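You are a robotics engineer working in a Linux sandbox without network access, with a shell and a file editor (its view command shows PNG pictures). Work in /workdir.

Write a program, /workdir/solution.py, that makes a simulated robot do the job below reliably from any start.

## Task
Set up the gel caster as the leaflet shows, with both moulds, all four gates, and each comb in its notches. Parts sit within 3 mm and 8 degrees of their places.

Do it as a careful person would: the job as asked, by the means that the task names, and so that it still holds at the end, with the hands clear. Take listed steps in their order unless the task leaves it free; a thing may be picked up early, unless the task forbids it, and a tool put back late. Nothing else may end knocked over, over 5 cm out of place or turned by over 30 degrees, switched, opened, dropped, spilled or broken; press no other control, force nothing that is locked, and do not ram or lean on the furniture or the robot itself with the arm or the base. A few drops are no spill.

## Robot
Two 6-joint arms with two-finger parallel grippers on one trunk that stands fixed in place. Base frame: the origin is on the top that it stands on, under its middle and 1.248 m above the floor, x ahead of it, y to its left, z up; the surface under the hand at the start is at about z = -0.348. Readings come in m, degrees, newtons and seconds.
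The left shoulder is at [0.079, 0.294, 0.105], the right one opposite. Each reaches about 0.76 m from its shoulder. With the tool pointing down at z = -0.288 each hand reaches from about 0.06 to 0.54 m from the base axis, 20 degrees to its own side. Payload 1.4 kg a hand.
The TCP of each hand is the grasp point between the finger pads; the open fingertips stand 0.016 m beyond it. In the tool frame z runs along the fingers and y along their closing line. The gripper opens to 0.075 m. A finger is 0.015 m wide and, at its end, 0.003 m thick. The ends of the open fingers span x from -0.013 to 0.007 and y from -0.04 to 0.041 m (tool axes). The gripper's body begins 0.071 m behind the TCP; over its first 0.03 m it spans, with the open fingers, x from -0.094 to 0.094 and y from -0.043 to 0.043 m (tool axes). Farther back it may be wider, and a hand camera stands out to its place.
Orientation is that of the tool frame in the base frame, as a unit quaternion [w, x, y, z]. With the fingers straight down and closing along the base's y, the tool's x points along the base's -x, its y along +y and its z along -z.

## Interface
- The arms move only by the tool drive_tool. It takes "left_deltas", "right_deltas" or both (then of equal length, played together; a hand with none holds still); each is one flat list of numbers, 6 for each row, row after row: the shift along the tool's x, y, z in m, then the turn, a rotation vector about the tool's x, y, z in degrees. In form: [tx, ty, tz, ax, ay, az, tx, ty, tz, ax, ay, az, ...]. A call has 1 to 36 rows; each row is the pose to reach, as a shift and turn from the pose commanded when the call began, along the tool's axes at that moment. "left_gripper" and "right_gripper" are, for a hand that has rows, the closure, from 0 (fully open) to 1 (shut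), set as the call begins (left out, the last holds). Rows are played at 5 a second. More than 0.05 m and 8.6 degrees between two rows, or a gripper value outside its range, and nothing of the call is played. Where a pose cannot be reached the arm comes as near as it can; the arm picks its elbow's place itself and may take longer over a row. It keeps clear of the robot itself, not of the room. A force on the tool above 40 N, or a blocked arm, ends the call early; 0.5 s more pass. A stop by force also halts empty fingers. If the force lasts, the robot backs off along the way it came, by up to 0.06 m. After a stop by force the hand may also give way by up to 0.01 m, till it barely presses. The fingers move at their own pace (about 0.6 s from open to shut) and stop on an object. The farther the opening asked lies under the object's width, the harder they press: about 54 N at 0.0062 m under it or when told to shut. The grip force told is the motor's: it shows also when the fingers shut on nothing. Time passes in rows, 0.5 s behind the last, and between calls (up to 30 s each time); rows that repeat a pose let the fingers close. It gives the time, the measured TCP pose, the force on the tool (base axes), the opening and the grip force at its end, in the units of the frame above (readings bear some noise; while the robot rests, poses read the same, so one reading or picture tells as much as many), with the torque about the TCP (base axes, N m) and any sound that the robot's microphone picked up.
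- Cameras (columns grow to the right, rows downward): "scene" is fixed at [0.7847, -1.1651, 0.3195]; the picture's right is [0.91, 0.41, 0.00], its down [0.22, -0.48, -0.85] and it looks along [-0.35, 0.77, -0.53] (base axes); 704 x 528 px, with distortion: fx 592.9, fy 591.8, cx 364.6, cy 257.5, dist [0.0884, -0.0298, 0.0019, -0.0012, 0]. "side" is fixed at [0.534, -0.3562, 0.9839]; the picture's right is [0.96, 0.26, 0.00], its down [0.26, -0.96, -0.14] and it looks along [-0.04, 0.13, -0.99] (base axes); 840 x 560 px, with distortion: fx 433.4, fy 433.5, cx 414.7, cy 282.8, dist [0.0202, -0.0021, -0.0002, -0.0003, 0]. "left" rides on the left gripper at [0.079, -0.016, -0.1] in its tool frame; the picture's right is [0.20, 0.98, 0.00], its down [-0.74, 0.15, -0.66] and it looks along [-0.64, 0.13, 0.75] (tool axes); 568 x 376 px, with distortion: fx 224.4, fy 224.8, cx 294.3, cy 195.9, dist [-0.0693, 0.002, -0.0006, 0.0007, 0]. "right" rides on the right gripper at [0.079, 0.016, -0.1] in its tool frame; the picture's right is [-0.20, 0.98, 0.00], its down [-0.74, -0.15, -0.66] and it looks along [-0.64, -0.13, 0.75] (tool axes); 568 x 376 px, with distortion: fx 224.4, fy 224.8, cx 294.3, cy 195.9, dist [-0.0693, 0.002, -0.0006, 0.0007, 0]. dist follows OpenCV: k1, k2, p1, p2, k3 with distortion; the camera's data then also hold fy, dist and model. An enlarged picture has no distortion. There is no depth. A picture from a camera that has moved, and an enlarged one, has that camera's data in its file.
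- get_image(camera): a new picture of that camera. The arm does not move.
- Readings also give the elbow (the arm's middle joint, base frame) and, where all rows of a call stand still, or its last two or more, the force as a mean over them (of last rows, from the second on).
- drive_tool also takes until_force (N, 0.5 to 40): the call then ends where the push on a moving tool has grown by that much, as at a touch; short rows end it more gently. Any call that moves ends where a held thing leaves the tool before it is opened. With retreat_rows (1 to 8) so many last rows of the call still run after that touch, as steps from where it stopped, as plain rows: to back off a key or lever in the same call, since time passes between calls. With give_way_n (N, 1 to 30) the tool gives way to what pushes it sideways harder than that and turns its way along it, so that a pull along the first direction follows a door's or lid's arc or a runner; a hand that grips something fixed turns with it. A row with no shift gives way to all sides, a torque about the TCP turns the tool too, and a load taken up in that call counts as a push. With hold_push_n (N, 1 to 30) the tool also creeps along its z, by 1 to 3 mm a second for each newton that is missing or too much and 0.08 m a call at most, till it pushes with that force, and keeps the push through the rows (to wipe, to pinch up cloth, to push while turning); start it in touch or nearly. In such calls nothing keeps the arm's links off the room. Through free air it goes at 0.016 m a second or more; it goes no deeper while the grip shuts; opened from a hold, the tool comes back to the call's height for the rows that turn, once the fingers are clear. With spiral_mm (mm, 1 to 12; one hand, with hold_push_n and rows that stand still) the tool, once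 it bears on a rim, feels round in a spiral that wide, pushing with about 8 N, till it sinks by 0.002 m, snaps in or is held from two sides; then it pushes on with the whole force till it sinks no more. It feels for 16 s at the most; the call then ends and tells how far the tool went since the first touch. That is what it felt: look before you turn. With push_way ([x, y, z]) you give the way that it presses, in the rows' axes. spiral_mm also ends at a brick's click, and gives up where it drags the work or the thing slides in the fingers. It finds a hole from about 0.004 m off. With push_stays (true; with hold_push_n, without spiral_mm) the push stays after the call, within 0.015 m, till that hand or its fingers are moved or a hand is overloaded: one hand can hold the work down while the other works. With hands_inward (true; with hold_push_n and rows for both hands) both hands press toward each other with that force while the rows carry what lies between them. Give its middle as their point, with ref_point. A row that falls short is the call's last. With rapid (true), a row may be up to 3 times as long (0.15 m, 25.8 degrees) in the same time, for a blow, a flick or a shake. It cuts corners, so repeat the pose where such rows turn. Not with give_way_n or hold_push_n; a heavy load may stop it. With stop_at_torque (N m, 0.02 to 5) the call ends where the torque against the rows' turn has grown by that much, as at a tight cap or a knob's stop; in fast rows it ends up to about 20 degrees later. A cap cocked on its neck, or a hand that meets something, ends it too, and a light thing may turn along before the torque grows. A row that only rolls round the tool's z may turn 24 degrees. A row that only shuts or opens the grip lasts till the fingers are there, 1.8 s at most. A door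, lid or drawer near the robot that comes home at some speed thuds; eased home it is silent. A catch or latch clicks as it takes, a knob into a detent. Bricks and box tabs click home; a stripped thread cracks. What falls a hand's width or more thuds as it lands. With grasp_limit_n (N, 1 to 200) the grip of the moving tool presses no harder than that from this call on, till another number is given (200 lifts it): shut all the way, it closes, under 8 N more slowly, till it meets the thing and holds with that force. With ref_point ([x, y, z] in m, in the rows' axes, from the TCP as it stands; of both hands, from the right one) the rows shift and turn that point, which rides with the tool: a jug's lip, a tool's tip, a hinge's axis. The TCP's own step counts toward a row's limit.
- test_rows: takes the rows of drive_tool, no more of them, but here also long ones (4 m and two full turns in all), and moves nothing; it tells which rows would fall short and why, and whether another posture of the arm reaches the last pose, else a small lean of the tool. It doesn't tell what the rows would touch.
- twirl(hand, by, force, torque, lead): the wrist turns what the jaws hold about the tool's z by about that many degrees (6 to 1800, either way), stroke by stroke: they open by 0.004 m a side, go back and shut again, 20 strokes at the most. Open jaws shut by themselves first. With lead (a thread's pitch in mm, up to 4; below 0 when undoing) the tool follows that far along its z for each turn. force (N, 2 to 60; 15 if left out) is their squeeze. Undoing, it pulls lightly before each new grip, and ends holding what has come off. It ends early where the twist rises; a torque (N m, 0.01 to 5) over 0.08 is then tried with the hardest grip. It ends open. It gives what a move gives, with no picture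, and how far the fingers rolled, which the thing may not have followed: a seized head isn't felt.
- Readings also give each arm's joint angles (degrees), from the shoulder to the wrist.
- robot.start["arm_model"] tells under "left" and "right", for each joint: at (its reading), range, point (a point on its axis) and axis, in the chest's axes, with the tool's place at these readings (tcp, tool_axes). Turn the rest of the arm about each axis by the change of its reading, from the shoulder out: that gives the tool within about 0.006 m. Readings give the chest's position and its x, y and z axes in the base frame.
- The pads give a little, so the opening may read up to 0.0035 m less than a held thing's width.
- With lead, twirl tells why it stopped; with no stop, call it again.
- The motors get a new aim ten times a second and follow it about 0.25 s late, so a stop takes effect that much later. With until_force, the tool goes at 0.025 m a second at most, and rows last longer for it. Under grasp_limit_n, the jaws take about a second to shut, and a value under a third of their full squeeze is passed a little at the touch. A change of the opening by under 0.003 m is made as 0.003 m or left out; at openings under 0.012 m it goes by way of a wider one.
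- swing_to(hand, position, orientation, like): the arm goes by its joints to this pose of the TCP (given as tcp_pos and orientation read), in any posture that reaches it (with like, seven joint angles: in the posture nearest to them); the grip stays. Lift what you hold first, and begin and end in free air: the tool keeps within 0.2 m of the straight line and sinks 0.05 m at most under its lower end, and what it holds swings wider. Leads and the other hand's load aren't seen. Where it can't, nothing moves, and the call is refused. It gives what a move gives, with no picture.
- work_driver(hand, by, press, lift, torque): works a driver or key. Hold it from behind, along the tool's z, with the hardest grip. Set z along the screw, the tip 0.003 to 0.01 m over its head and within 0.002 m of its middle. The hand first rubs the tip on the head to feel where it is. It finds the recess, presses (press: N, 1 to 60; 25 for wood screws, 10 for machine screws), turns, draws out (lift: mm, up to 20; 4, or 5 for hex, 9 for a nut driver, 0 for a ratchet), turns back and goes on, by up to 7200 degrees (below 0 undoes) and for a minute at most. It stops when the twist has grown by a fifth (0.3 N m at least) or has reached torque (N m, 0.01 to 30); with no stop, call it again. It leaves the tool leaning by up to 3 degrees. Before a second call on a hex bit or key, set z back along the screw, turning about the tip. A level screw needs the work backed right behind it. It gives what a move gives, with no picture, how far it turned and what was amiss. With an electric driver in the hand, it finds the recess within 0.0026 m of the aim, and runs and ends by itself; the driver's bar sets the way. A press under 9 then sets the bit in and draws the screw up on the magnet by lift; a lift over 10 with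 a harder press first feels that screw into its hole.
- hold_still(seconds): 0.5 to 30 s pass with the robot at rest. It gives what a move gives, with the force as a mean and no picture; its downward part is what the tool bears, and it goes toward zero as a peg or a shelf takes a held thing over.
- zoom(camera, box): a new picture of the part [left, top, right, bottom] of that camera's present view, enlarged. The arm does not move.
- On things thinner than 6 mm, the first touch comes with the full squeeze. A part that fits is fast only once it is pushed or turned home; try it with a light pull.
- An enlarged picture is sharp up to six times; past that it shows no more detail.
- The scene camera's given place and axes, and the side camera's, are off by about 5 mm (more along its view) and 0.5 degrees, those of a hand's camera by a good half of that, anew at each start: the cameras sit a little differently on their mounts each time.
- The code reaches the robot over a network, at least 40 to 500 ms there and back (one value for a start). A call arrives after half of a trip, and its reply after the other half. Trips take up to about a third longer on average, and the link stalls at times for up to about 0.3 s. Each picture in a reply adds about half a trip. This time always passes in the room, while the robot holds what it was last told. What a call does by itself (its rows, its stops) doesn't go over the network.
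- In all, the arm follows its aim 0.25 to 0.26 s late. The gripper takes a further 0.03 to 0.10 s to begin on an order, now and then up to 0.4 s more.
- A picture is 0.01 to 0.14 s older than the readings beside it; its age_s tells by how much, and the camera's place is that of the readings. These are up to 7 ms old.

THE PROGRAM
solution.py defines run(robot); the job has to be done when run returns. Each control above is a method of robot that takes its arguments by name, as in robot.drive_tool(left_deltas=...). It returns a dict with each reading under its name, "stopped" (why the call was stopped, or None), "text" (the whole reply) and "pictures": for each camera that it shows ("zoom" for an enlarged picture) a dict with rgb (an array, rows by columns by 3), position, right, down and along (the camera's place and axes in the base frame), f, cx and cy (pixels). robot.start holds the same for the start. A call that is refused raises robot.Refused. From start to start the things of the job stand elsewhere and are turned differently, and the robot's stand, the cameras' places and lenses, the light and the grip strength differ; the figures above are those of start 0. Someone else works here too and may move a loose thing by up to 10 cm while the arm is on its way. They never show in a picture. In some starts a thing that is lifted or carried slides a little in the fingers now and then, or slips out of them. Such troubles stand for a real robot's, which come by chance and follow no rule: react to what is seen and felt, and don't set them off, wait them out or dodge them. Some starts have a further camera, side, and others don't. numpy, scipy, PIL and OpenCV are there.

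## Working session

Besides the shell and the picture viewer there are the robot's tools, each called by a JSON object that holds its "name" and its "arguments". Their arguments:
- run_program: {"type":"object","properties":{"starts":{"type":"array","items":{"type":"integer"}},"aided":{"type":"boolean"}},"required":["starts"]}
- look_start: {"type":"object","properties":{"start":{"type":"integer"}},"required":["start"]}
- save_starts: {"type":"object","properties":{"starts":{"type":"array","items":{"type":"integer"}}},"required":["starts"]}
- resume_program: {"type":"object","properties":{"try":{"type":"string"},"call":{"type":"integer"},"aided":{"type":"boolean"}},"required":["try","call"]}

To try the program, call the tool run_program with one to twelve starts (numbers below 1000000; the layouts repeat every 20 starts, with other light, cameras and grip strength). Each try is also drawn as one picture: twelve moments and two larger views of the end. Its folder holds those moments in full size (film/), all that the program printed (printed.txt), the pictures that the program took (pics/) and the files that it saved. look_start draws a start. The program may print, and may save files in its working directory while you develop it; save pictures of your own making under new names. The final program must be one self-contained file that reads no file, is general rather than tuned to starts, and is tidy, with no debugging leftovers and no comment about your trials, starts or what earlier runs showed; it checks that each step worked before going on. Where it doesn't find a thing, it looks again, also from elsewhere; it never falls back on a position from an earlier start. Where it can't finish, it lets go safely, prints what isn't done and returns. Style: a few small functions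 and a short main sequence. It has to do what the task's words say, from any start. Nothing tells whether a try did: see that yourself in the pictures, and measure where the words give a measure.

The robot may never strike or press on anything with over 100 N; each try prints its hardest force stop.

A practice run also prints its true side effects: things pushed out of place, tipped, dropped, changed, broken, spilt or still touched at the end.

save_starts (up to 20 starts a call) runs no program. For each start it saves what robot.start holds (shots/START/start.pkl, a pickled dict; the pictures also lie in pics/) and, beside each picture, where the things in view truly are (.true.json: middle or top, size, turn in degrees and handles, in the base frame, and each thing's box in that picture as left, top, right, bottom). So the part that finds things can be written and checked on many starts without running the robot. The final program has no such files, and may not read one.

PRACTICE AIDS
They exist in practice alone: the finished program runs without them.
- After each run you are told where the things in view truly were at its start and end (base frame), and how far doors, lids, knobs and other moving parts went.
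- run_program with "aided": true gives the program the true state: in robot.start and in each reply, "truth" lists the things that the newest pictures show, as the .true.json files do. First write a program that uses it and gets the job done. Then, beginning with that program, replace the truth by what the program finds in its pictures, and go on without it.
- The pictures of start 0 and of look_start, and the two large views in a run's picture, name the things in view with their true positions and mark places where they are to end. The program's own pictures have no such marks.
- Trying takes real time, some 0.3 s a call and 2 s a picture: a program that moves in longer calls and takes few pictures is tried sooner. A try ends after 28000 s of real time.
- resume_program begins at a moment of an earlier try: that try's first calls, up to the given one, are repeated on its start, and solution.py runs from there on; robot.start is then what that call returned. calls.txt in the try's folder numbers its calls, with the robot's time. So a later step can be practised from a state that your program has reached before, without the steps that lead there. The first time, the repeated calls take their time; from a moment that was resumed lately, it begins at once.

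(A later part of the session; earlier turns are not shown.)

View /workdir/runs/002_start4/pics/000_side.png

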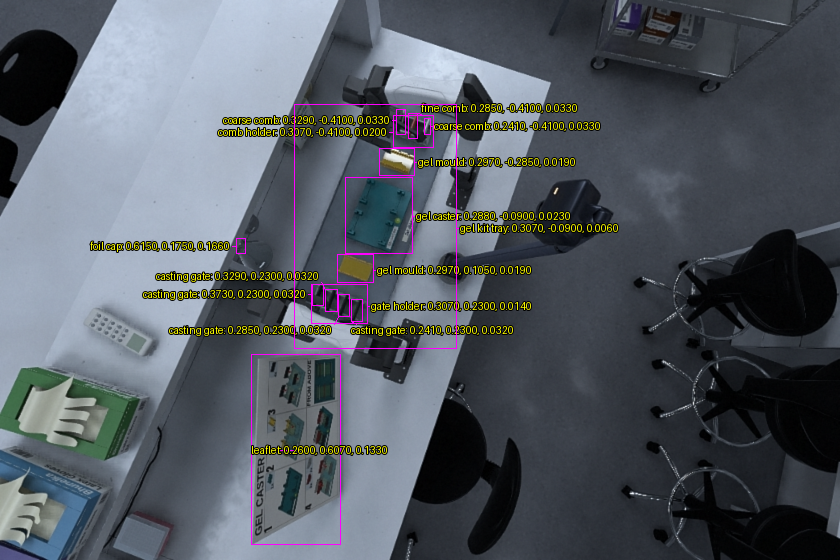

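View /workdir/runs/002_start4/pics/000_left.png

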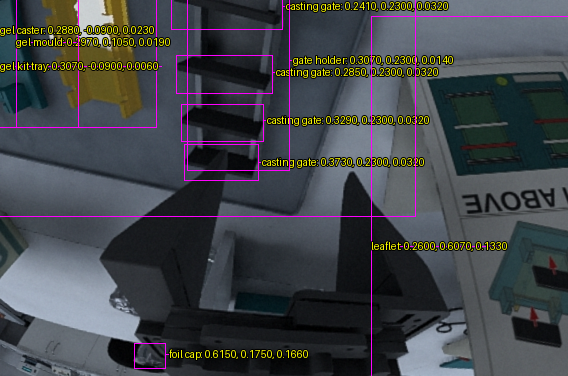

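```bash
cd /workdir; cat shots/4/pics/000_scene.true.json; echo; cat shots/19/pics/000_side.true.json; ls runs runs/*
```

```text
{"time_s": 0.0, "things": [{"name": "gel mould", "centre": [0.297, 0.105, 0.019], "size": [0.058, 0.1, 0.03], "yaw": -90.0, "tilt": 0, "foot_top_z": [0.004, 0.034], "box": [324, 234, 353, 265]}, {"name": "casting gate", "centre": [0.241, 0.23, 0.032], "size": [0.068, 0.005, 0.034], "yaw": -90.0, "tilt": 0, "foot_top_z": [0.015, 0.049], "box": [315, 262, 345, 293]}, {"name": "coarse comb", "centre": [0.241, -0.41, 0.033], "size": [0.074, 0.005, 0.045], "yaw": -90.0, "tilt": 0, "foot_top_z": [0.01, 0.055], "box": [504, 171, 522, 192]}, {"name": "casting gate", "centre": [0.285, 0.23, 0.032], "size": [0.068, 0.005, 0.034], "yaw": -90.0, "tilt": 0, "foot_top_z": [0.015, 0.049], "box": [296, 255, 326, 286]}, {"name": "fine comb", "centre": [0.285, -0.41, 0.033], "size": [0.074, 0.005, 0.045], "yaw": -90.0, "tilt": 0, "foot_top_z": [0.01, 0.055], "box": [488, 167, 505, 186]}, {"name": "gel mould", "centre": [0.297, -0.285, 0.019], "size": [0.058, 0.1, 0.03], "yaw": -90.0, "tilt": 0, "foot_top_z": [0.004, 0.034], "box": [438, 185, 490, 213]}, {"name": "casting gate", "centre": [0.329, 0.23, 0.032], "size": [0.068, 0.005, 0.034], "yaw": -90.0, "tilt": 0, "foot_top_z": [0.015, 0.049], "box": [278, 249, 308, 278]}, {"name": "fine comb", "centre": [0.373, -0.41, 0.033], "size": [0.074, 0.005, 0.045], "yaw": -90.0, "tilt": 0, "foot_top_z": [0.01, 0.055], "box": [456, 162, 474, 179]}, {"name": "casting gate", "centre": [0.373, 0.23, 0.032], "size": [0.068, 0.005, 0.034], "yaw": -90.0, "tilt": 0, "foot_top_z": [0.015, 0.049], "box": [260, 242, 291, 271]}, {"name": "coarse comb", "centre": [0.329, -0.41, 0.033], "size": [0.074, 0.005, 0.045], "yaw": -90.0,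 "tilt": 0, "foot_top_z": [0.01, 0.055], "box": [471, 165, 489, 182]}, {"name": "gate holder", "centre": [0.307, 0.23, 0.014], "size": [0.072, 0.17, 0.02], "yaw": -90.0, "tilt": 0, "foot_top_z": [0.004, 0.024], "box": [255, 263, 349, 303]}, {"name": "comb holder", "centre": [0.307, -0.41, 0.02], "size": [0.072, 0.17, 0.032], "yaw": -90.0, "tilt": 0, "foot_top_z": [0.004, 0.036], "box": [450, 170, 526, 201]}, {"name": "gel caster", "centre": [0.288, -0.09, 0.023], "size": [0.216, 0.158, 0.038], "yaw": -90.0, "tilt": 0, "foot_top_z": [0.004, 0.042], "box": [401, 194, 478, 254]}, {"name": "gel kit tray", "centre": [0.307, -0.09, 0.006], "size": [0.84, 0.3, 0.012], "yaw": -90.0, "tilt": 0, "foot_top_z": [0.0, 0.012], "box": [226, 166, 543, 332]}, {"name": "leaflet", "centre": [0.26, 0.607, 0.133], "size": [0.42, 0.193, 0.265], "yaw": -68.0, "tilt": 0, "foot_top_z": [0.0, 0.265], "box": [-10, 150, 264, 536]}, {"name": "foil cap", "centre": [0.615, 0.175, 0.166], "size": [0.043, 0.043, 0.024], "yaw": 95.0, "tilt": 0, "foot_top_z": [0.154, 0.178], "box": [212, 146, 219, 164]}]}
{"time_s": 0.0, "things": [{"name": "gel mould", "centre": [0.297, 0.205, 0.019], "size": [0.058, 0.1, 0.03], "yaw": -90.0, "tilt": 0, "foot_top_z": [0.004, 0.034], "box": [375, 193, 421, 250]}, {"name": "casting gate", "centre": [0.241, 0.33, 0.032], "size": [0.068, 0.005, 0.034], "yaw": -90.0, "tilt": 0, "foot_top_z": [0.015, 0.049], "box": [315, 206, 347, 228]}, {"name": "coarse comb", "centre": [0.241, -0.31, 0.033], "size": [0.074, 0.005, 0.045], "yaw": -90.0, "tilt": 0, "foot_top_z": [0.01, 0.055], "box": [609, 337, 645, 356]}, {"name": "casting gate", "centre": [0.285, 0.33, 0.032], "size": [0.068, 0.005, 0.034], "yaw": -90.0, "tilt": 0, "foot_top_z": [0.015, 0.049], "box": [325, 189, 357, 210]},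 {"name": "fine comb", "centre": [0.285, -0.31, 0.033], "size": [0.074, 0.005, 0.045], "yaw": -90.0, "tilt": 0, "foot_top_z": [0.01, 0.055], "box": [617, 317, 659, 338]}, {"name": "gel mould", "centre": [0.297, -0.185, 0.019], "size": [0.058, 0.1, 0.03], "yaw": -90.0, "tilt": 0, "foot_top_z": [0.004, 0.034], "box": [552, 269, 600, 328]}, {"name": "casting gate", "centre": [0.329, 0.33, 0.032], "size": [0.068, 0.005, 0.034], "yaw": -90.0, "tilt": 0, "foot_top_z": [0.015, 0.049], "box": [335, 172, 367, 193]}, {"name": "fine comb", "centre": [0.373, -0.31, 0.033], "size": [0.074, 0.005, 0.045], "yaw": -90.0, "tilt": 0, "foot_top_z": [0.01, 0.055], "box": [637, 279, 670, 297]}, {"name": "casting gate", "centre": [0.373, 0.33, 0.032], "size": [0.068, 0.005, 0.034], "yaw": -90.0, "tilt": 0, "foot_top_z": [0.015, 0.049], "box": [347, 156, 372, 173]}, {"name": "coarse comb", "centre": [0.329, -0.31, 0.033], "size": [0.074, 0.005, 0.045], "yaw": -90.0, "tilt": 0, "foot_top_z": [0.01, 0.055], "box": [624, 297, 667, 318]}, {"name": "comb holder", "centre": [0.307, -0.31, 0.02], "size": [0.072, 0.17, 0.032], "yaw": -90.0, "tilt": 0, "foot_top_z": [0.004, 0.036], "box": [603, 287, 661, 367]}, {"name": "gate holder", "centre": [0.307, 0.33, 0.014], "size": [0.072, 0.17, 0.02], "yaw": -90.0, "tilt": 0, "foot_top_z": [0.004, 0.024], "box": [314, 163, 373, 237]}, {"name": "foil cap", "centre": [0.615, 0.275, 0.166], "size": [0.043, 0.043, 0.024], "yaw": 95.0, "tilt": 0, "foot_top_z": [0.154, 0.178], "box": [422, 33, 446, 60]}, {"name": "gel caster", "centre": [0.288, 0.01, 0.023], "size": [0.216, 0.158, 0.038], "yaw": -90.0, "tilt": 0, "foot_top_z": [0.004, 0.042], "box": [419, 209, 547, 320]}, {"name": "gel kit tray", "centre": [0.307, 0.01, 0.006], "size": [0.84, 0.3, 0.012], "yaw": -90.0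, "tilt": 0, "foot_top_z": [0.0, 0.012], "box": [303, 142, 679, 393]}, {"name": "conical flask", "centre": [0.615, 0.275, 0.088], "size": [0.104, 0.1, 0.175], "yaw": 95.0, "tilt": 0, "foot_top_z": [0.0, 0.175], "box": [409, 56, 455, 112]}]}runs:
002_start4

runs/002_start4:
pics
```

```bash
cd /workdir; cat > solution.py <<'EOF'
import numpy as np, pickle
def run(robot):
    out=[]
    for cam,box in [("scene",[0,180,300,520]),("scene",[60,360,240,500]),("scene",[200,230,310,370]),("scene",[120,190,270,350]),("scene",[160,290,280,410]),
                    ("scene",[340,170,470,270]),("scene",[400,125,490,195]),("scene",[295,220,415,310]),
                    ("side",[340,150,480,250]),("side",[250,335,390,435]),("side",[200,430,340,530]),("side",[310,240,450,335]),("side",[350,75,490,170])]:
        r=robot.zoom(camera=cam,box=box)
        print(r['text']); p=r['pictures']['zoom']; print({k:(v if k!='rgb' else v.shape) for k,v in p.items()})
EOF
```

```text
(no output)
```

{"name": "run_program", "arguments": {"starts": [0]}}

```text
start 0: the program ran to its end; ended at 5 s after 13 calls; force stops 0; side effects: none; picture: runs/003_start0/film.png
truly, at the start (base frame, m): gel mould middle [0.353, -0.155, -0.329], turned 90.0 degrees; casting gate middle [0.409, -0.28, -0.316], turned 90.0 degrees; coarse comb middle [0.409, 0.36, -0.315], turned 90.0 degrees; casting gate middle [0.365, -0.28, -0.316], turned 90.0 degrees; fine comb middle [0.365, 0.36, -0.315], turned 90.0 degrees; gel mould middle [0.353, 0.235, -0.329], turned 90.0 degrees; casting gate middle [0.321, -0.28, -0.316], turned 90.0 degrees; fine comb middle [0.277, 0.36, -0.315], turned 90.0 degrees; casting gate middle [0.277, -0.28, -0.316], turned 90.0 degrees; coarse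 comb middle [0.321, 0.36, -0.315], turned 90.0 degrees
truly, at the end (base frame, m): gel mould middle [0.353, -0.155, -0.329], turned 90.0 degrees; casting gate middle [0.409, -0.28, -0.316], turned 90.0 degrees; coarse comb middle [0.409, 0.36, -0.315], turned 90.0 degrees; casting gate middle [0.365, -0.28, -0.316], turned 90.0 degrees; fine comb middle [0.365, 0.36, -0.315], turned 90.0 degrees; gel mould middle [0.353, 0.235, -0.329], turned 90.0 degrees; casting gate middle [0.321, -0.28, -0.316], turned 90.0 degrees; fine comb middle [0.277, 0.36, -0.315], turned 90.0 degrees; casting gate middle [0.277, -0.28, -0.316], turned 90.0 degrees; coarse comb middle [0.321, 0.36, -0.315], turned 90.0 degrees
07.4, 'cx': 980.9, 'cy': -141.0, 'age_s': 0.059, 'rgb': (525, 704, 3)}
5.25 times; it has an f, cx and cy of its own
{'position': array([ 0.7847, -1.1651,  0.3195]), 'right': array([0.9112, 0.412 , 0.    ]), 'down': array([ 0.2169, -0.4797, -0.8502]), 'along': array([-0.3503,  0.7747, -0.5265]), 'f': 3110.1, 'cx': 140.5, 'cy': 459.1, 'age_s': 0.066, 'rgb': (525, 704, 3)}
7.51 times; it has an f, cx and cy of its own
{'position': array([ 0.7847, -1.1651,  0.3195]), 'right': array([0.9112, 0.412 , 0.    ]), 'down': array([ 0.2169, -0.4797, -0.8502]), 'along': array([-0.3503,  0.7747, -0.5265]), 'f': 4452.3, 'cx': -249.9, 'cy': 993.7, 'age_s': 0.072, 'rgb': (525, 704, 3)}
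5.82 times; it has an f, cx and cy of its own
{'position': array([ 0.7847, -1.1651,  0.3195]), 'right': array([0.9112, 0.412 , 0.    ]), 'down': array([ 0.2169, -0.4797, -0.8502]), 'along': array([-0.3503,  0.7747, -0.5265]), 'f': 3451.3, 'cx': 407.6, 'cy': 218.8, 'age_s': 0.088, 'rgb': (525, 704, 3)}
5.66 times; it has an f, cx and cy of its own
{'position': array([ 0.534 , -0.3562,  0.9839]), 'right': array([0.965 , 0.2622, 0.    ]), 'down': array([ 0.2598, -0.956 , -0.1361]), 'along': array([-0.0357,  0.1313, -0.9907]), 'f': 2451.1, 'cx': 446.4, 'cy': 749.4, 'age_s': 0.097, 'rgb': (564, 840, 3)}
5.66 times; it has an f, cx and cy of its own
{'position': array([ 0.534 , -0.3562,  0.9839]), 'right': array([0.965 , 0.2622, 0.    ]), 'down': array([ 0.2598, -0.956 , -0.1361]), 'along': array([-0.0357,  0.1313, -0.9907]), 'f': 2451.1, 'cx': 953.8, 'cy': -294.3, 'age_s': 0.113, 'rgb': (564, 840, 3)}
5.68 times; it has an f, cx and cy of its own
{'position': array([ 0.534 , -0.3562,  0.9839]), 'right': array([0.965 , 0.2622, 0.    ]), 'down': array([ 0.2598, -0.956 , -0.1361]), 'along': array([-0.0357,  0.1313, -0.9907]), 'f': 2461.0, 'cx': 1235.5, 'cy': -830.1, 'age_s': 0.053, 'rgb': (564, 840, 3)}
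5.94 times; it has an f, cx and cy of its own
{'position': array([ 0.534 , -0.3562,  0.9839]), 'right': array([0.965 , 0.2622, 0.    ]), 'down': array([ 0.2598, -0.956 , -0.1361]), 'along': array([-0.0357,  0.1313, -0.9907]), 'f': 2575.4, 'cx': 625.5, 'cy': 254.1, 'age_s': 0.059, 'rgb': (564, 840, 3)}
5.99 times; it has an f, cx and cy of its own
{'position': array([ 0.534 , -0.3562,  0.9839]), 'right': array([0.965 , 0.2622, 0.    ]), 'down': array([ 0.2598, -0.956 , -0.1361]), 'along': array([-0.0357,  0.1313, -0.9907]), 'f': 2595.2, 'cx': 388.2, 'cy': 1238.0, 'age_s': 0.075, 'rgb': (564, 840, 3)}
```

```bash
cd /workdir; ls -R runs/003_start0; cat runs/003_start0/calls.txt
```

```text
runs/003_start0:
calls.txt
film
film.png
pics
printed.txt
solution.py

runs/003_start0/film:
00_0s.png
01_0s.png
02_0s.png
03_0s.png
04_0s.png
05_0s.png
06_5s.png
07_5s.png
08_5s.png
09_5s.png
10_5s.png
11_5s.png

runs/003_start0/pics:
000_left.json
000_left.png
000_right.json
000_right.png
000_scene.json
000_scene.png
000_side.json
000_side.png
001_zoom.json
001_zoom.png
002_zoom.json
002_zoom.png
003_zoom.json
003_zoom.png
004_zoom.json
004_zoom.png
005_zoom.json
005_zoom.png
006_zoom.json
006_zoom.png
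007_zoom.json
007_zoom.png
008_zoom.json
008_zoom.png
009_zoom.json
009_zoom.png
010_zoom.json
010_zoom.png
011_zoom.json
011_zoom.png
012_zoom.json
012_zoom.png
013_zoom.json
013_zoom.png
1 0.2 s zoom
2 0.5 s zoom
3 0.9 s zoom
4 1.2 s zoom
5 1.6 s zoom
6 1.9 s zoom
7 2.2 s zoom
8 2.6 s zoom
9 2.9 s zoom
10 3.3 s zoom
11 3.6 s zoom
12 4.0 s zoom
13 4.3 s zoom
```

View /workdir/runs/003_start0/film.png

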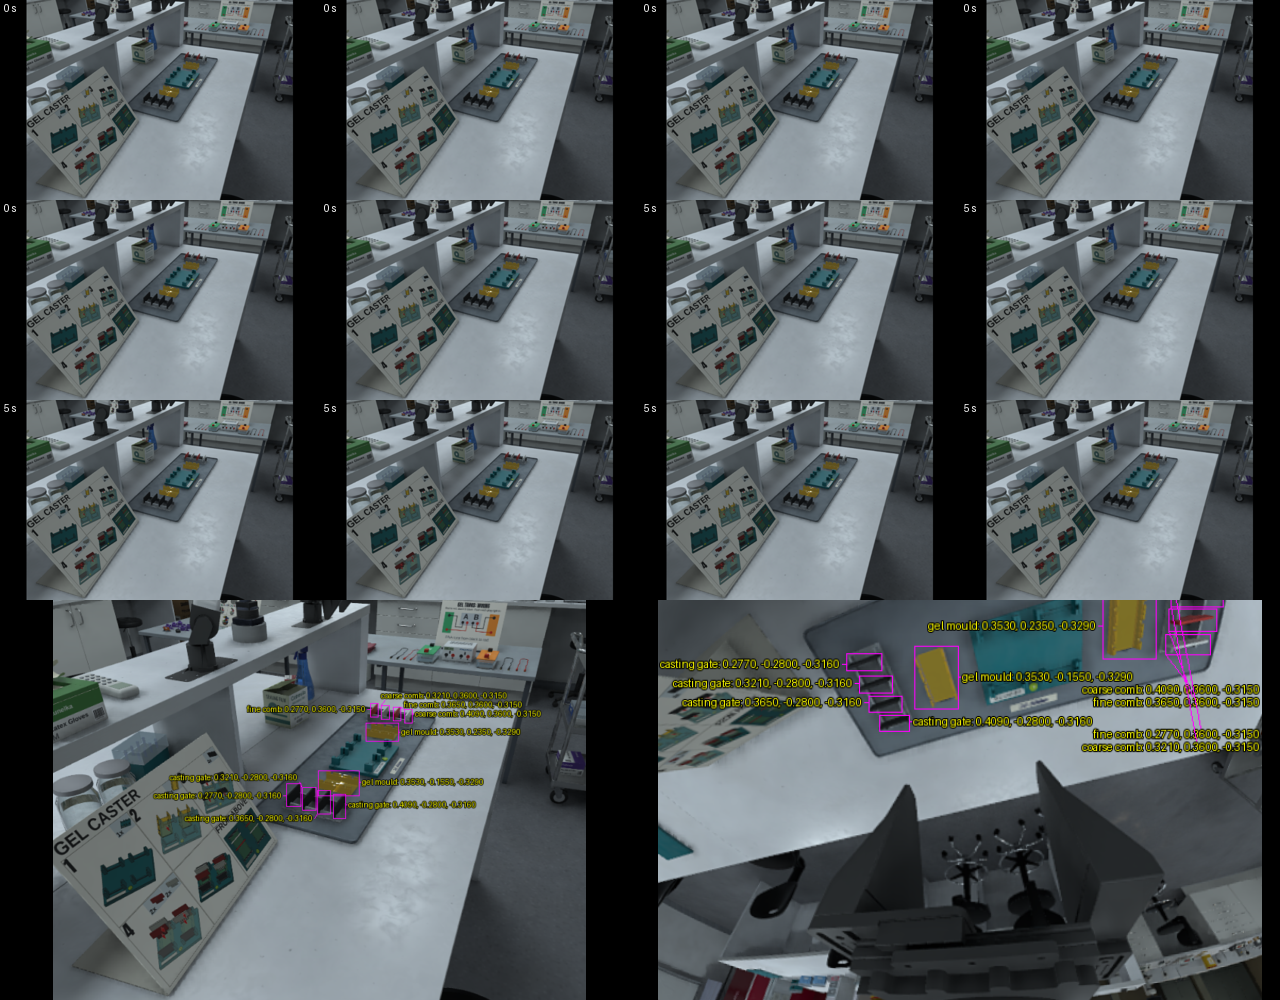

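```bash
cd /workdir; cat > mont.py <<'EOF'
import sys,cv2,numpy as np
def mont(files,out,cols=2,scale=1.0,gamma=1.0):
    ims=[cv2.imread(f) if isinstance(f,str) else f for f in files]
    ims=[cv2.resize(i,None,fx=scale,fy=scale,interpolation=cv2.INTER_AREA if scale<1 else cv2.INTER_CUBIC) for i in ims]
    h=max(i.shape[0] for i in ims); w=max(i.shape[1] for i in ims)
    rows=(len(ims)+cols-1)//cols
    M=np.zeros((rows*h,cols*w,3),np.uint8)
    for k,i in enumerate(ims):
        if gamma!=1: i=(255*(i/255.)**gamma).astype(np.uint8)
        M[k//cols*h:k//cols*h+i.shape[0],k%cols*w:k%cols*w+i.shape[1]]=i
        if isinstance(files[k],str): cv2.putText(M,files[k].split('/')[-1],(k%cols*w+3,k//cols*h+14),0,0.45,(0,255,255),1)
    cv2.imwrite(out,M)
if __name__=='__main__':
    mont(sys.argv[5:],sys.argv[1],int(sys.argv[2]),float(sys.argv[3]),float(sys.argv[4]))
EOF
python3 mont.py v/a.png 2 1 0.7 runs/003_start0/pics/00[2345]_zoom.png;python3 mont.py v/b.png 2 1 0.7 runs/003_start0/pics/00[6789]_zoom.png; python3 mont.py v/c.png 2 1 0.7 runs/003_start0/pics/01[0123]_zoom.png
```

```text
(no output)
```

View /workdir/v/a.png

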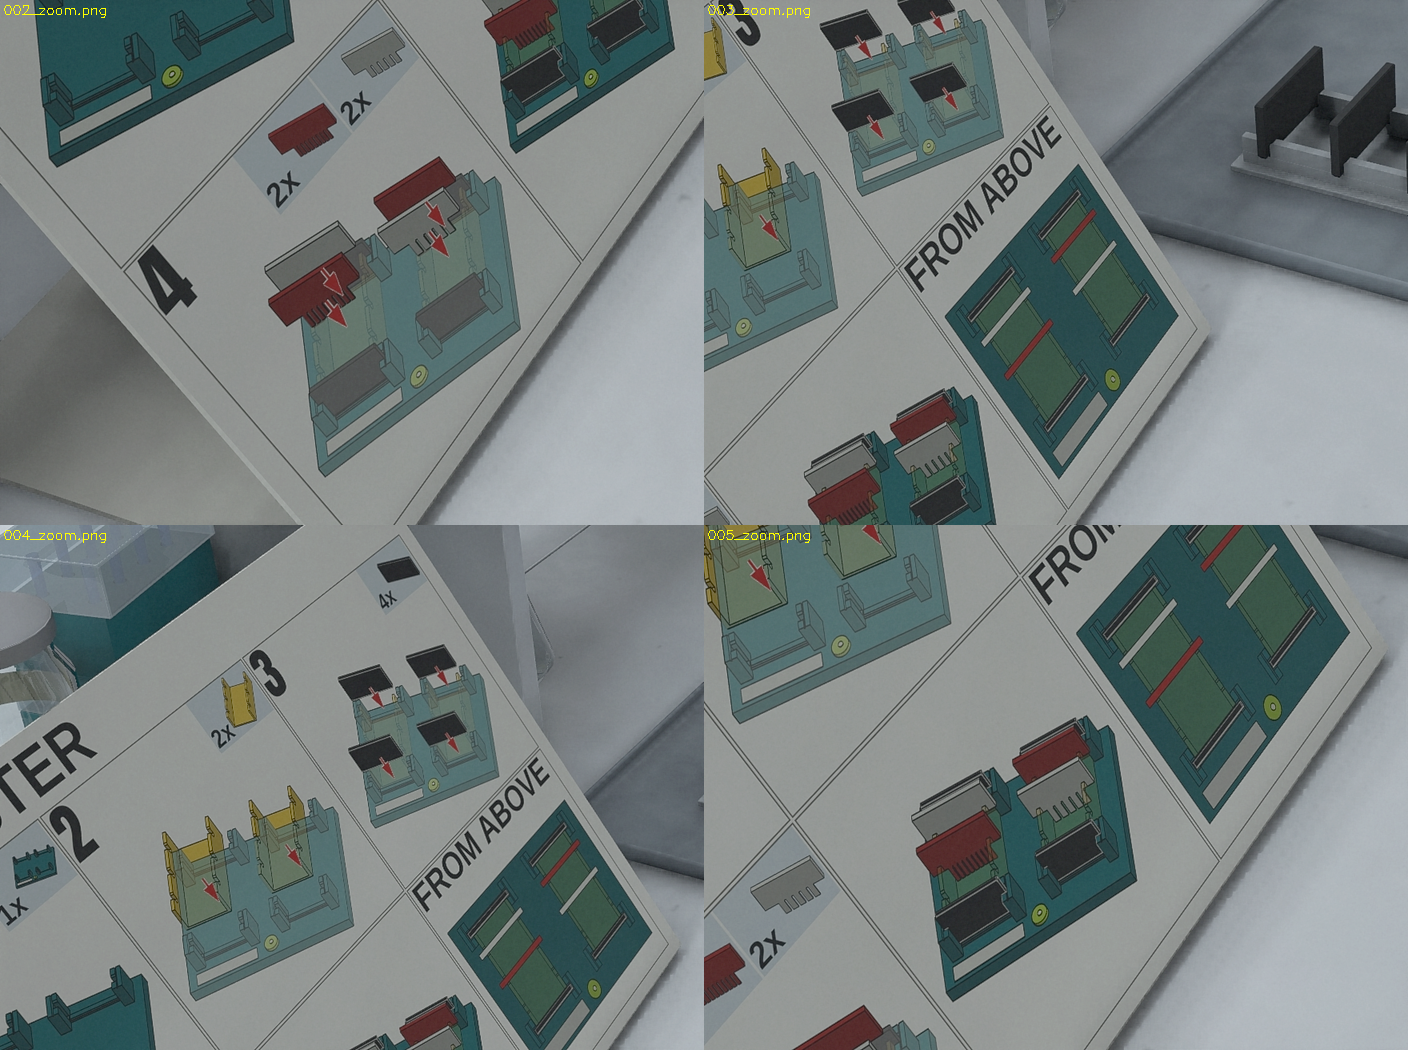

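View /workdir/v/b.png

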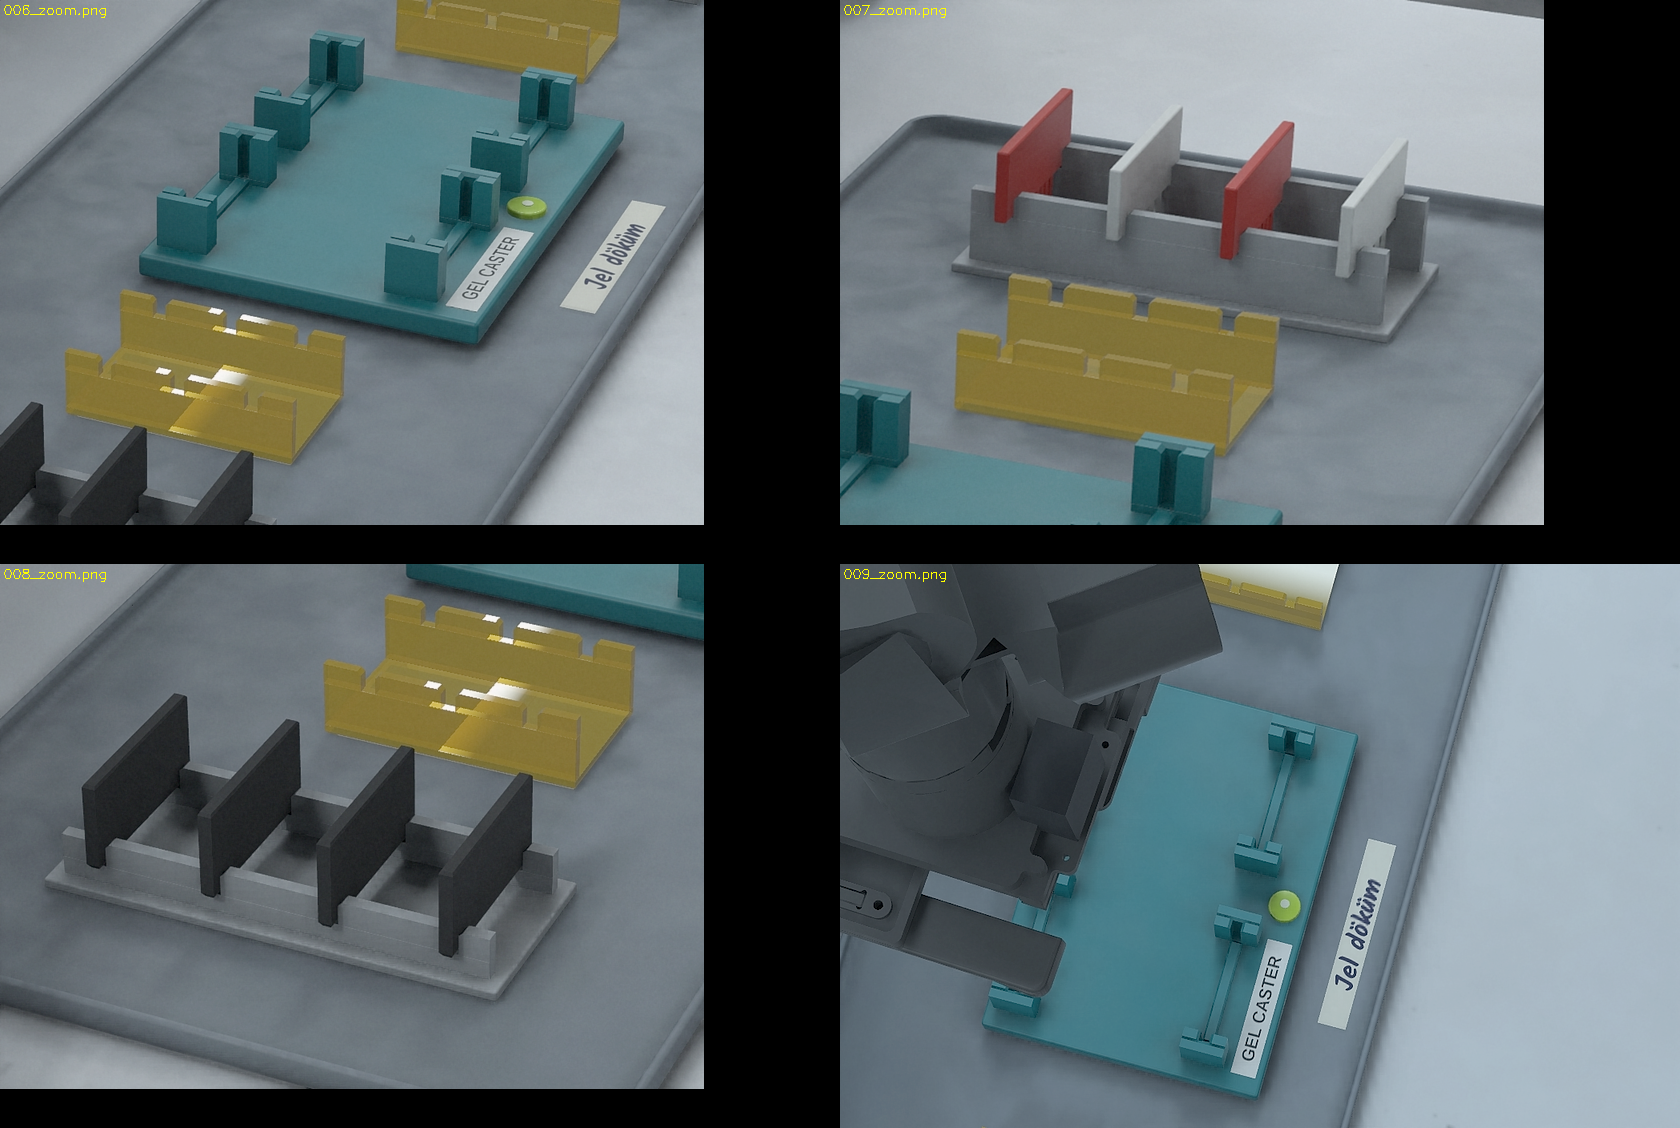

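View /workdir/v/c.png

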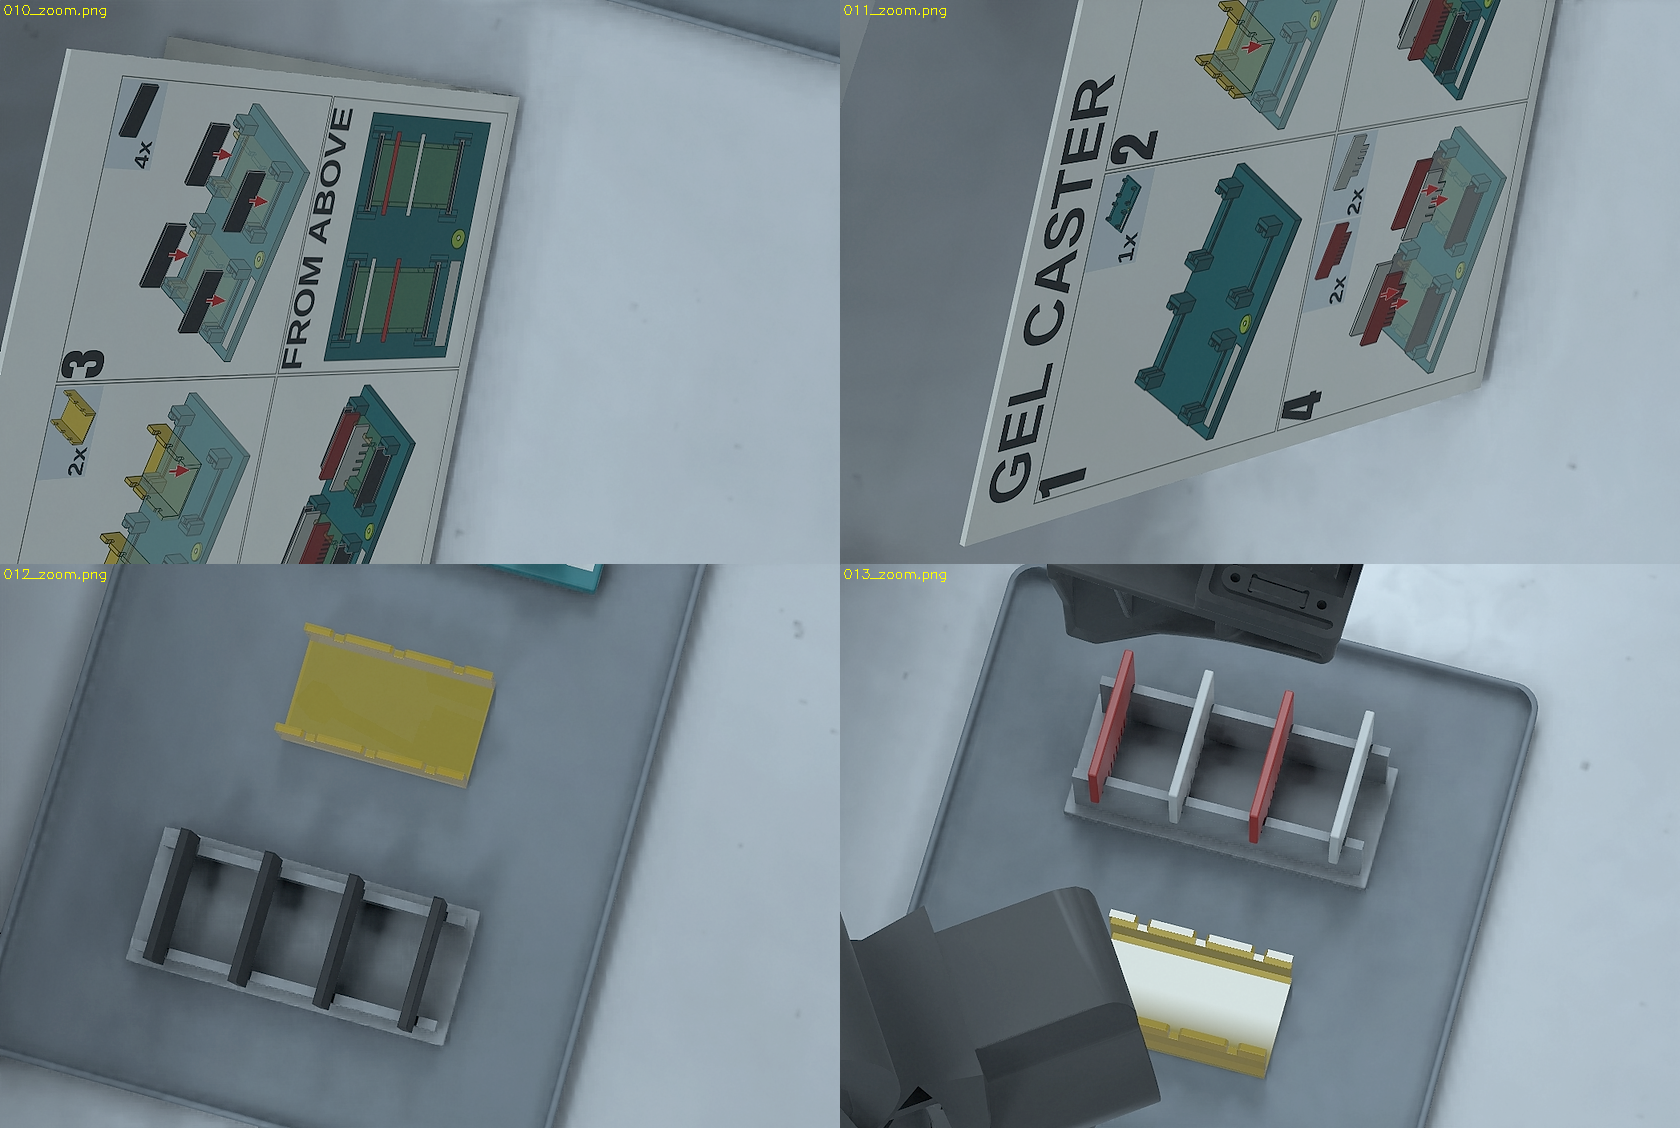

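```bash
cd /workdir; cat > solution.py <<'EOF'
import numpy as np, pickle, os, sys, time
from scipy.spatial.transform import Rotation as Rot
def quat(R):
    q=Rot.from_matrix(R).as_quat(); return [float(q[3]),float(q[0]),float(q[1]),float(q[2])]
def tool(yaw,lean=0):
    R0=np.diag([-1.,1,-1])
    return Rot.from_euler('z',yaw,degrees=True).as_matrix()@R0@Rot.from_euler('y',lean,degrees=True).as_matrix()
def run(robot):
    print(os.getcwd(), os.listdir('.'), os.path.exists('/workdir/mont.py'), os.cpu_count())
    print([m for m in dir(robot) if not m.startswith('_')])
    r=robot.swing_to(hand='right',position=[0.36,-0.01,-0.22],orientation=quat(tool(90,0)))
    print(r['text'], r.keys(), r['pictures'].keys())
    r=robot.get_image(camera='right'); print(r['text'],r.keys())
    r=robot.zoom(camera='right',box=[142,0,426,188]); print(r['text'],{k:(v if k!='rgb' else v.shape) for k,v in r['pictures']['zoom'].items()})
    r=robot.zoom(camera='right',box=[0,0,568,376]); print(r['text'],{k:(v if k!='rgb' else v.shape) for k,v in r['pictures']['zoom'].items()})
    r=robot.zoom(camera='scene',box=[300,40,540,240])
    r=robot.drive_tool(right_deltas=[0,0,0.01,0,0,0]*3,right_gripper=0.7)
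    print(r['text'], r.keys(), r['pictures'].keys())
    r=robot.swing_to(hand='left',position=[0.36,0.235,-0.22],orientation=quat(tool(0,0)))
    print(r['text'])
    r=robot.get_image(camera='left'); r=robot.get_image(camera='scene'); r=robot.get_image(camera='side')
    r=robot.zoom(camera='scene',box=[300,0,560,200])
    r=robot.test_rows(right_deltas=[-0.3,0,0,0,0,0]); print(r)
EOF
```

```text
(no output)
```

{"name": "run_program", "arguments": {"starts": [0], "aided": true}}

```text
start 0: the program ran to its end; ended at 7 s after 12 calls; force stops 0; side effects: none; picture: runs/004_start0/film.png
truly, at the start (base frame, m): gel mould middle [0.353, -0.155, -0.329], turned 90.0 degrees; casting gate middle [0.409, -0.28, -0.316], turned 90.0 degrees; coarse comb middle [0.409, 0.36, -0.315], turned 90.0 degrees; casting gate middle [0.365, -0.28, -0.316], turned 90.0 degrees; fine comb middle [0.365, 0.36, -0.315], turned 90.0 degrees; gel mould middle [0.353, 0.235, -0.329], turned 90.0 degrees; casting gate middle [0.321, -0.28, -0.316], turned 90.0 degrees; fine comb middle [0.277, 0.36, -0.315], turned 90.0 degrees; casting gate middle [0.277, -0.28, -0.316], turned 90.0 degrees; coarse comb middle [0.321, 0.36, -0.315], turned 90.0 degrees
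truly, at the end (base frame, m): gel mould middle [0.353, -0.155, -0.329], turned 90.0 degrees; casting gate middle [0.409, -0.28, -0.316], turned 90.0 degrees; coarse comb middle [0.409, 0.36, -0.315], turned 90.0 degrees; casting gate middle [0.365, -0.28, -0.316], turned 90.0 degrees; fine comb middle [0.365, 0.36, -0.315], turned 90.0 degrees; gel mould middle [0.353, 0.235, -0.329], turned 90.0 degrees; casting gate middle [0.321, -0.28, -0.316], turned 90.0 degrees; fine comb middle [0.277, 0.36, -0.315], turned 90.0 degrees; casting gate middle [0.277, -0.28, -0.316], turned 90.0 degrees; coarse comb middle [0.321, 0.36, -0.315], turned 90.0 degrees; gel caster middle [0.362, 0.04, -0.325], turned 90.0 degrees; gel kit tray middle [0.343, 0.04, -0.342], turned 90.0 degrees; comb holder middle [0.343, 0.36, -0.328], turned 90.0 degrees; gate holder middle [0.343, -0.28, -0.334], turned 90.0 degrees; conical flask middle [0.035, -0.225, -0.26], turned -85.0 degrees; sealing film box middle [-0.025, 0.23, -0.285], turned -96.0 degrees
ould fall short': 'row 1 (row 1: the arm would meet the other arm; short by 0.219 m and 0.0 degrees; no clear posture reaches the last pose from here)', 'truth': [{'name': 'gel mould', 'centre': [0.353, -0.155, -0.329], 'size': [0.058, 0.1, 0.03], 'yaw': 90.0, 'tilt': 0, 'foot_top_z': [-0.344, -0.314]}, {'name': 'casting gate', 'centre': [0.409, -0.28, -0.316], 'size': [0.068, 0.005, 0.034], 'yaw': 90.0, 'tilt': 0, 'foot_top_z': [-0.333, -0.299]}, {'name': 'coarse comb', 'centre': [0.409, 0.36, -0.315], 'size': [0.074, 0.005, 0.045], 'yaw': 90.0, 'tilt': 0, 'foot_top_z': [-0.338, -0.293]}, {'name': 'casting gate', 'centre': [0.365, -0.28, -0.316], 'size': [0.068, 0.005, 0.034], 'yaw': 90.0, 'tilt': 0, 'foot_top_z': [-0.333, -0.299]},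 {'name': 'fine comb', 'centre': [0.365, 0.36, -0.315], 'size': [0.074, 0.005, 0.045], 'yaw': 90.0, 'tilt': 0, 'foot_top_z': [-0.338, -0.293]}, {'name': 'gel mould', 'centre': [0.353, 0.235, -0.329], 'size': [0.058, 0.1, 0.03], 'yaw': 90.0, 'tilt': 0, 'foot_top_z': [-0.344, -0.314]}, {'name': 'casting gate', 'centre': [0.321, -0.28, -0.316], 'size': [0.068, 0.005, 0.034], 'yaw': 90.0, 'tilt': 0, 'foot_top_z': [-0.333, -0.299]}, {'name': 'fine comb', 'centre': [0.277, 0.36, -0.315], 'size': [0.074, 0.005, 0.045], 'yaw': 90.0, 'tilt': 0, 'foot_top_z': [-0.338, -0.293]}, {'name': 'casting gate', 'centre': [0.277, -0.28, -0.316], 'size': [0.068, 0.005, 0.034], 'yaw': 90.0, 'tilt': 0, 'foot_top_z': [-0.333, -0.299]}, {'name': 'coarse comb', 'centre': [0.321, 0.36, -0.315], 'size': [0.074, 0.005, 0.045], 'yaw': 90.0, 'tilt': 0, 'foot_top_z': [-0.338, -0.293]}, {'name': 'gel caster', 'centre': [0.362, 0.04, -0.325], 'size': [0.216, 0.158, 0.038], 'yaw': 90.0, 'tilt': 0, 'foot_top_z': [-0.344, -0.306]}, {'name': 'gel kit tray', 'centre': [0.343, 0.04, -0.342], 'size': [0.84, 0.3, 0.012], 'yaw': 90.0, 'tilt': 0, 'foot_top_z': [-0.348, -0.336]}, {'name': 'comb holder', 'centre': [0.343, 0.36, -0.328], 'size': [0.072, 0.17, 0.032], 'yaw': 90.0, 'tilt': 0, 'foot_top_z': [-0.344, -0.312]}, {'name': 'gate holder', 'centre': [0.343, -0.28, -0.334], 'size': [0.072, 0.17, 0.02], 'yaw': 90.0, 'tilt': 0, 'foot_top_z': [-0.344, -0.324]}, {'name': 'conical flask', 'centre': [0.035, -0.225, -0.26], 'size': [0.104, 0.1, 0.175], 'yaw': -85.0, 'tilt': 0, 'foot_top_z': [-0.348, -0.173]}, {'name': 'sealing film box', 'centre': [-0.025, 0.23, -0.285], 'size': [0.12, 0.115, 0.125], 'yaw': -96.0, 'tilt': 0, 'foot_top_z': [-0.348, -0.223]}], 'pictures': {}}
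```

```bash
cd /workdir; cut -c1-300 runs/004_start0/printed.txt | grep -v -e '^chest' -e elbow | head -90; ls runs/004_start0/pics | grep png
```

```text
/workdir/runs/004_start0 ['.link', 'solution.py', 'printed.txt', 'pics'] True 2
['Refused', 'start']
time_s: 1.5
left_tcp_pos: [0.343, 0.1939, 0.1204]
left_orientation: [0.003, 0.005, 1.0, -0.004]
left_contact_force: [0.7, -0.2, -0.3]
left_wrist_torque: [0.01, 0.02, 0.0]
left_grip_width: 0.075
left_grip_force: 0.0
left_joint angles: [17.8, 15.4, 0.0, 88.1, 76.1, 89.6, 17.3]
right_tcp_pos: [0.3519, -0.015, -0.2167]
right_orientation: [-0.016, -0.69, 0.724, 0.002]
right_contact_force: [-2.1, -2.1, 0.7]
right_wrist_torque: [0.01, 0.05, 0.0]
right_grip_width: 0.075
right_grip_force: 0.1
right_joint angles: [48.1, 69.5, 0.0, 78.2, 34.2, 89.6, -39.1]
taken dict_keys(['stopped', 'text', 'taken', 'truth', 'pictures'])
1.80 times; it has an f, cx and cy of its own {'position': array([ 0.3413, -0.0881, -0.1184]), 'right': array([-0.9766,  0.2145,  0.009 ]), 'down': array([0.1675, 0.7351, 0.657 ]), 'along': array([ 0.1342,  0.6432, -0.7539]), 'f': 404.1, 'cx': 307.0, 'cy': 390.7, 'age_s': 0.029, 'rgb': (377, 568, 3)
0.71 times; it has an f, cx and cy of its own {'position': array([ 0.3414, -0.0881, -0.1184]), 'right': array([-0.9767,  0.214 ,  0.009 ]), 'down': array([0.1671, 0.7351, 0.657 ]), 'along': array([ 0.1339,  0.6433, -0.7538]), 'f': 159.5, 'cx': 308.5, 'cy': 198.8, 'age_s': 0.035, 'rgb': (377, 568, 3)
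time_s: 4.2
left_tcp_pos: [0.343, 0.1938, 0.1204]
left_orientation: [0.003, 0.005, 1.0, -0.004]
left_contact_force: [-0.1, 0.0, -0.2]
left_mean force: [0.03, -0.36, 0.25]
left_wrist_torque: [-0.02, -0.02, -0.02]
left_grip_width: 0.075
left_grip_force: 0.1
left_joint angles: [17.9, 15.4, 0.0, 88.1, 76.1, 89.6, 17.3]
right_tcp_pos: [0.358, -0.0102, -0.2285]
right_orientation: [-0.001, -0.703, 0.711, 0.002]
right_contact_force: [-2.4, -1.1, 1.6]
right_mean force: [-1.52, -1.59, 1.43]
right_wrist_torque: [0.0, 0.02, -0.01]
right_grip_width: 0.023
right_grip_force: 0.1
right_joint angles: [48.1, 71.2, 0.0, 77.5, 31.4, 89.7, -41.3]
right joints allow a turn about the tool's z of: [160.0, -70.0]
time_s: 5.5
left_tcp_pos: [0.3494, 0.2359, -0.2155]
left_orientation: [-0.023, -0.006, 1.0, 0.003]
left_contact_force: [0.4, -1.0, -0.1]
left_wrist_torque: [-0.04, 0.06, 0.04]
left_grip_width: 0.075
left_grip_force: 0.1
left_joint angles: [10.7, 56.8, 0.0, 111.3, 14.6, 89.9, 11.5]
right_tcp_pos: [0.3581, -0.0101, -0.2286]
right_orientation: [-0.001, -0.703, 0.711, 0.002]
right_contact_force: [-1.4, -2.6, 1.7]
right_wrist_torque: [0.01, 0.01, 0.0]
right_grip_width: 0.023
right_grip_force: 0.0
right_joint angles: [48.1, 71.2, 0.0, 77.5, 31.4, 89.7, -41.3]
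{'stopped': None, 'text': 'right hand would fall short: row 1 (row 1: the arm would meet the other arm; short by 0.219 m and 0.0 degrees; no clear posture reaches the last pose from here)', 'right hand would fall short': 'row 1 (row 1: the arm would meet the other arm; short by 0.219 m and 0.0 degre
000_left.png
000_right.png
000_scene.png
000_side.png
002_right.png
003_zoom.png
004_zoom.png
005_zoom.png
009_left.png
010_scene.png
011_side.png
012_zoom.png
```

```bash
cd /workdir; python3 mont.py v/a.png 3 1 0.7 runs/004_start0/pics/{002_right,003_zoom,009_left,005_zoom,012_zoom,010_scene}.png
```

```text
(no output)
```

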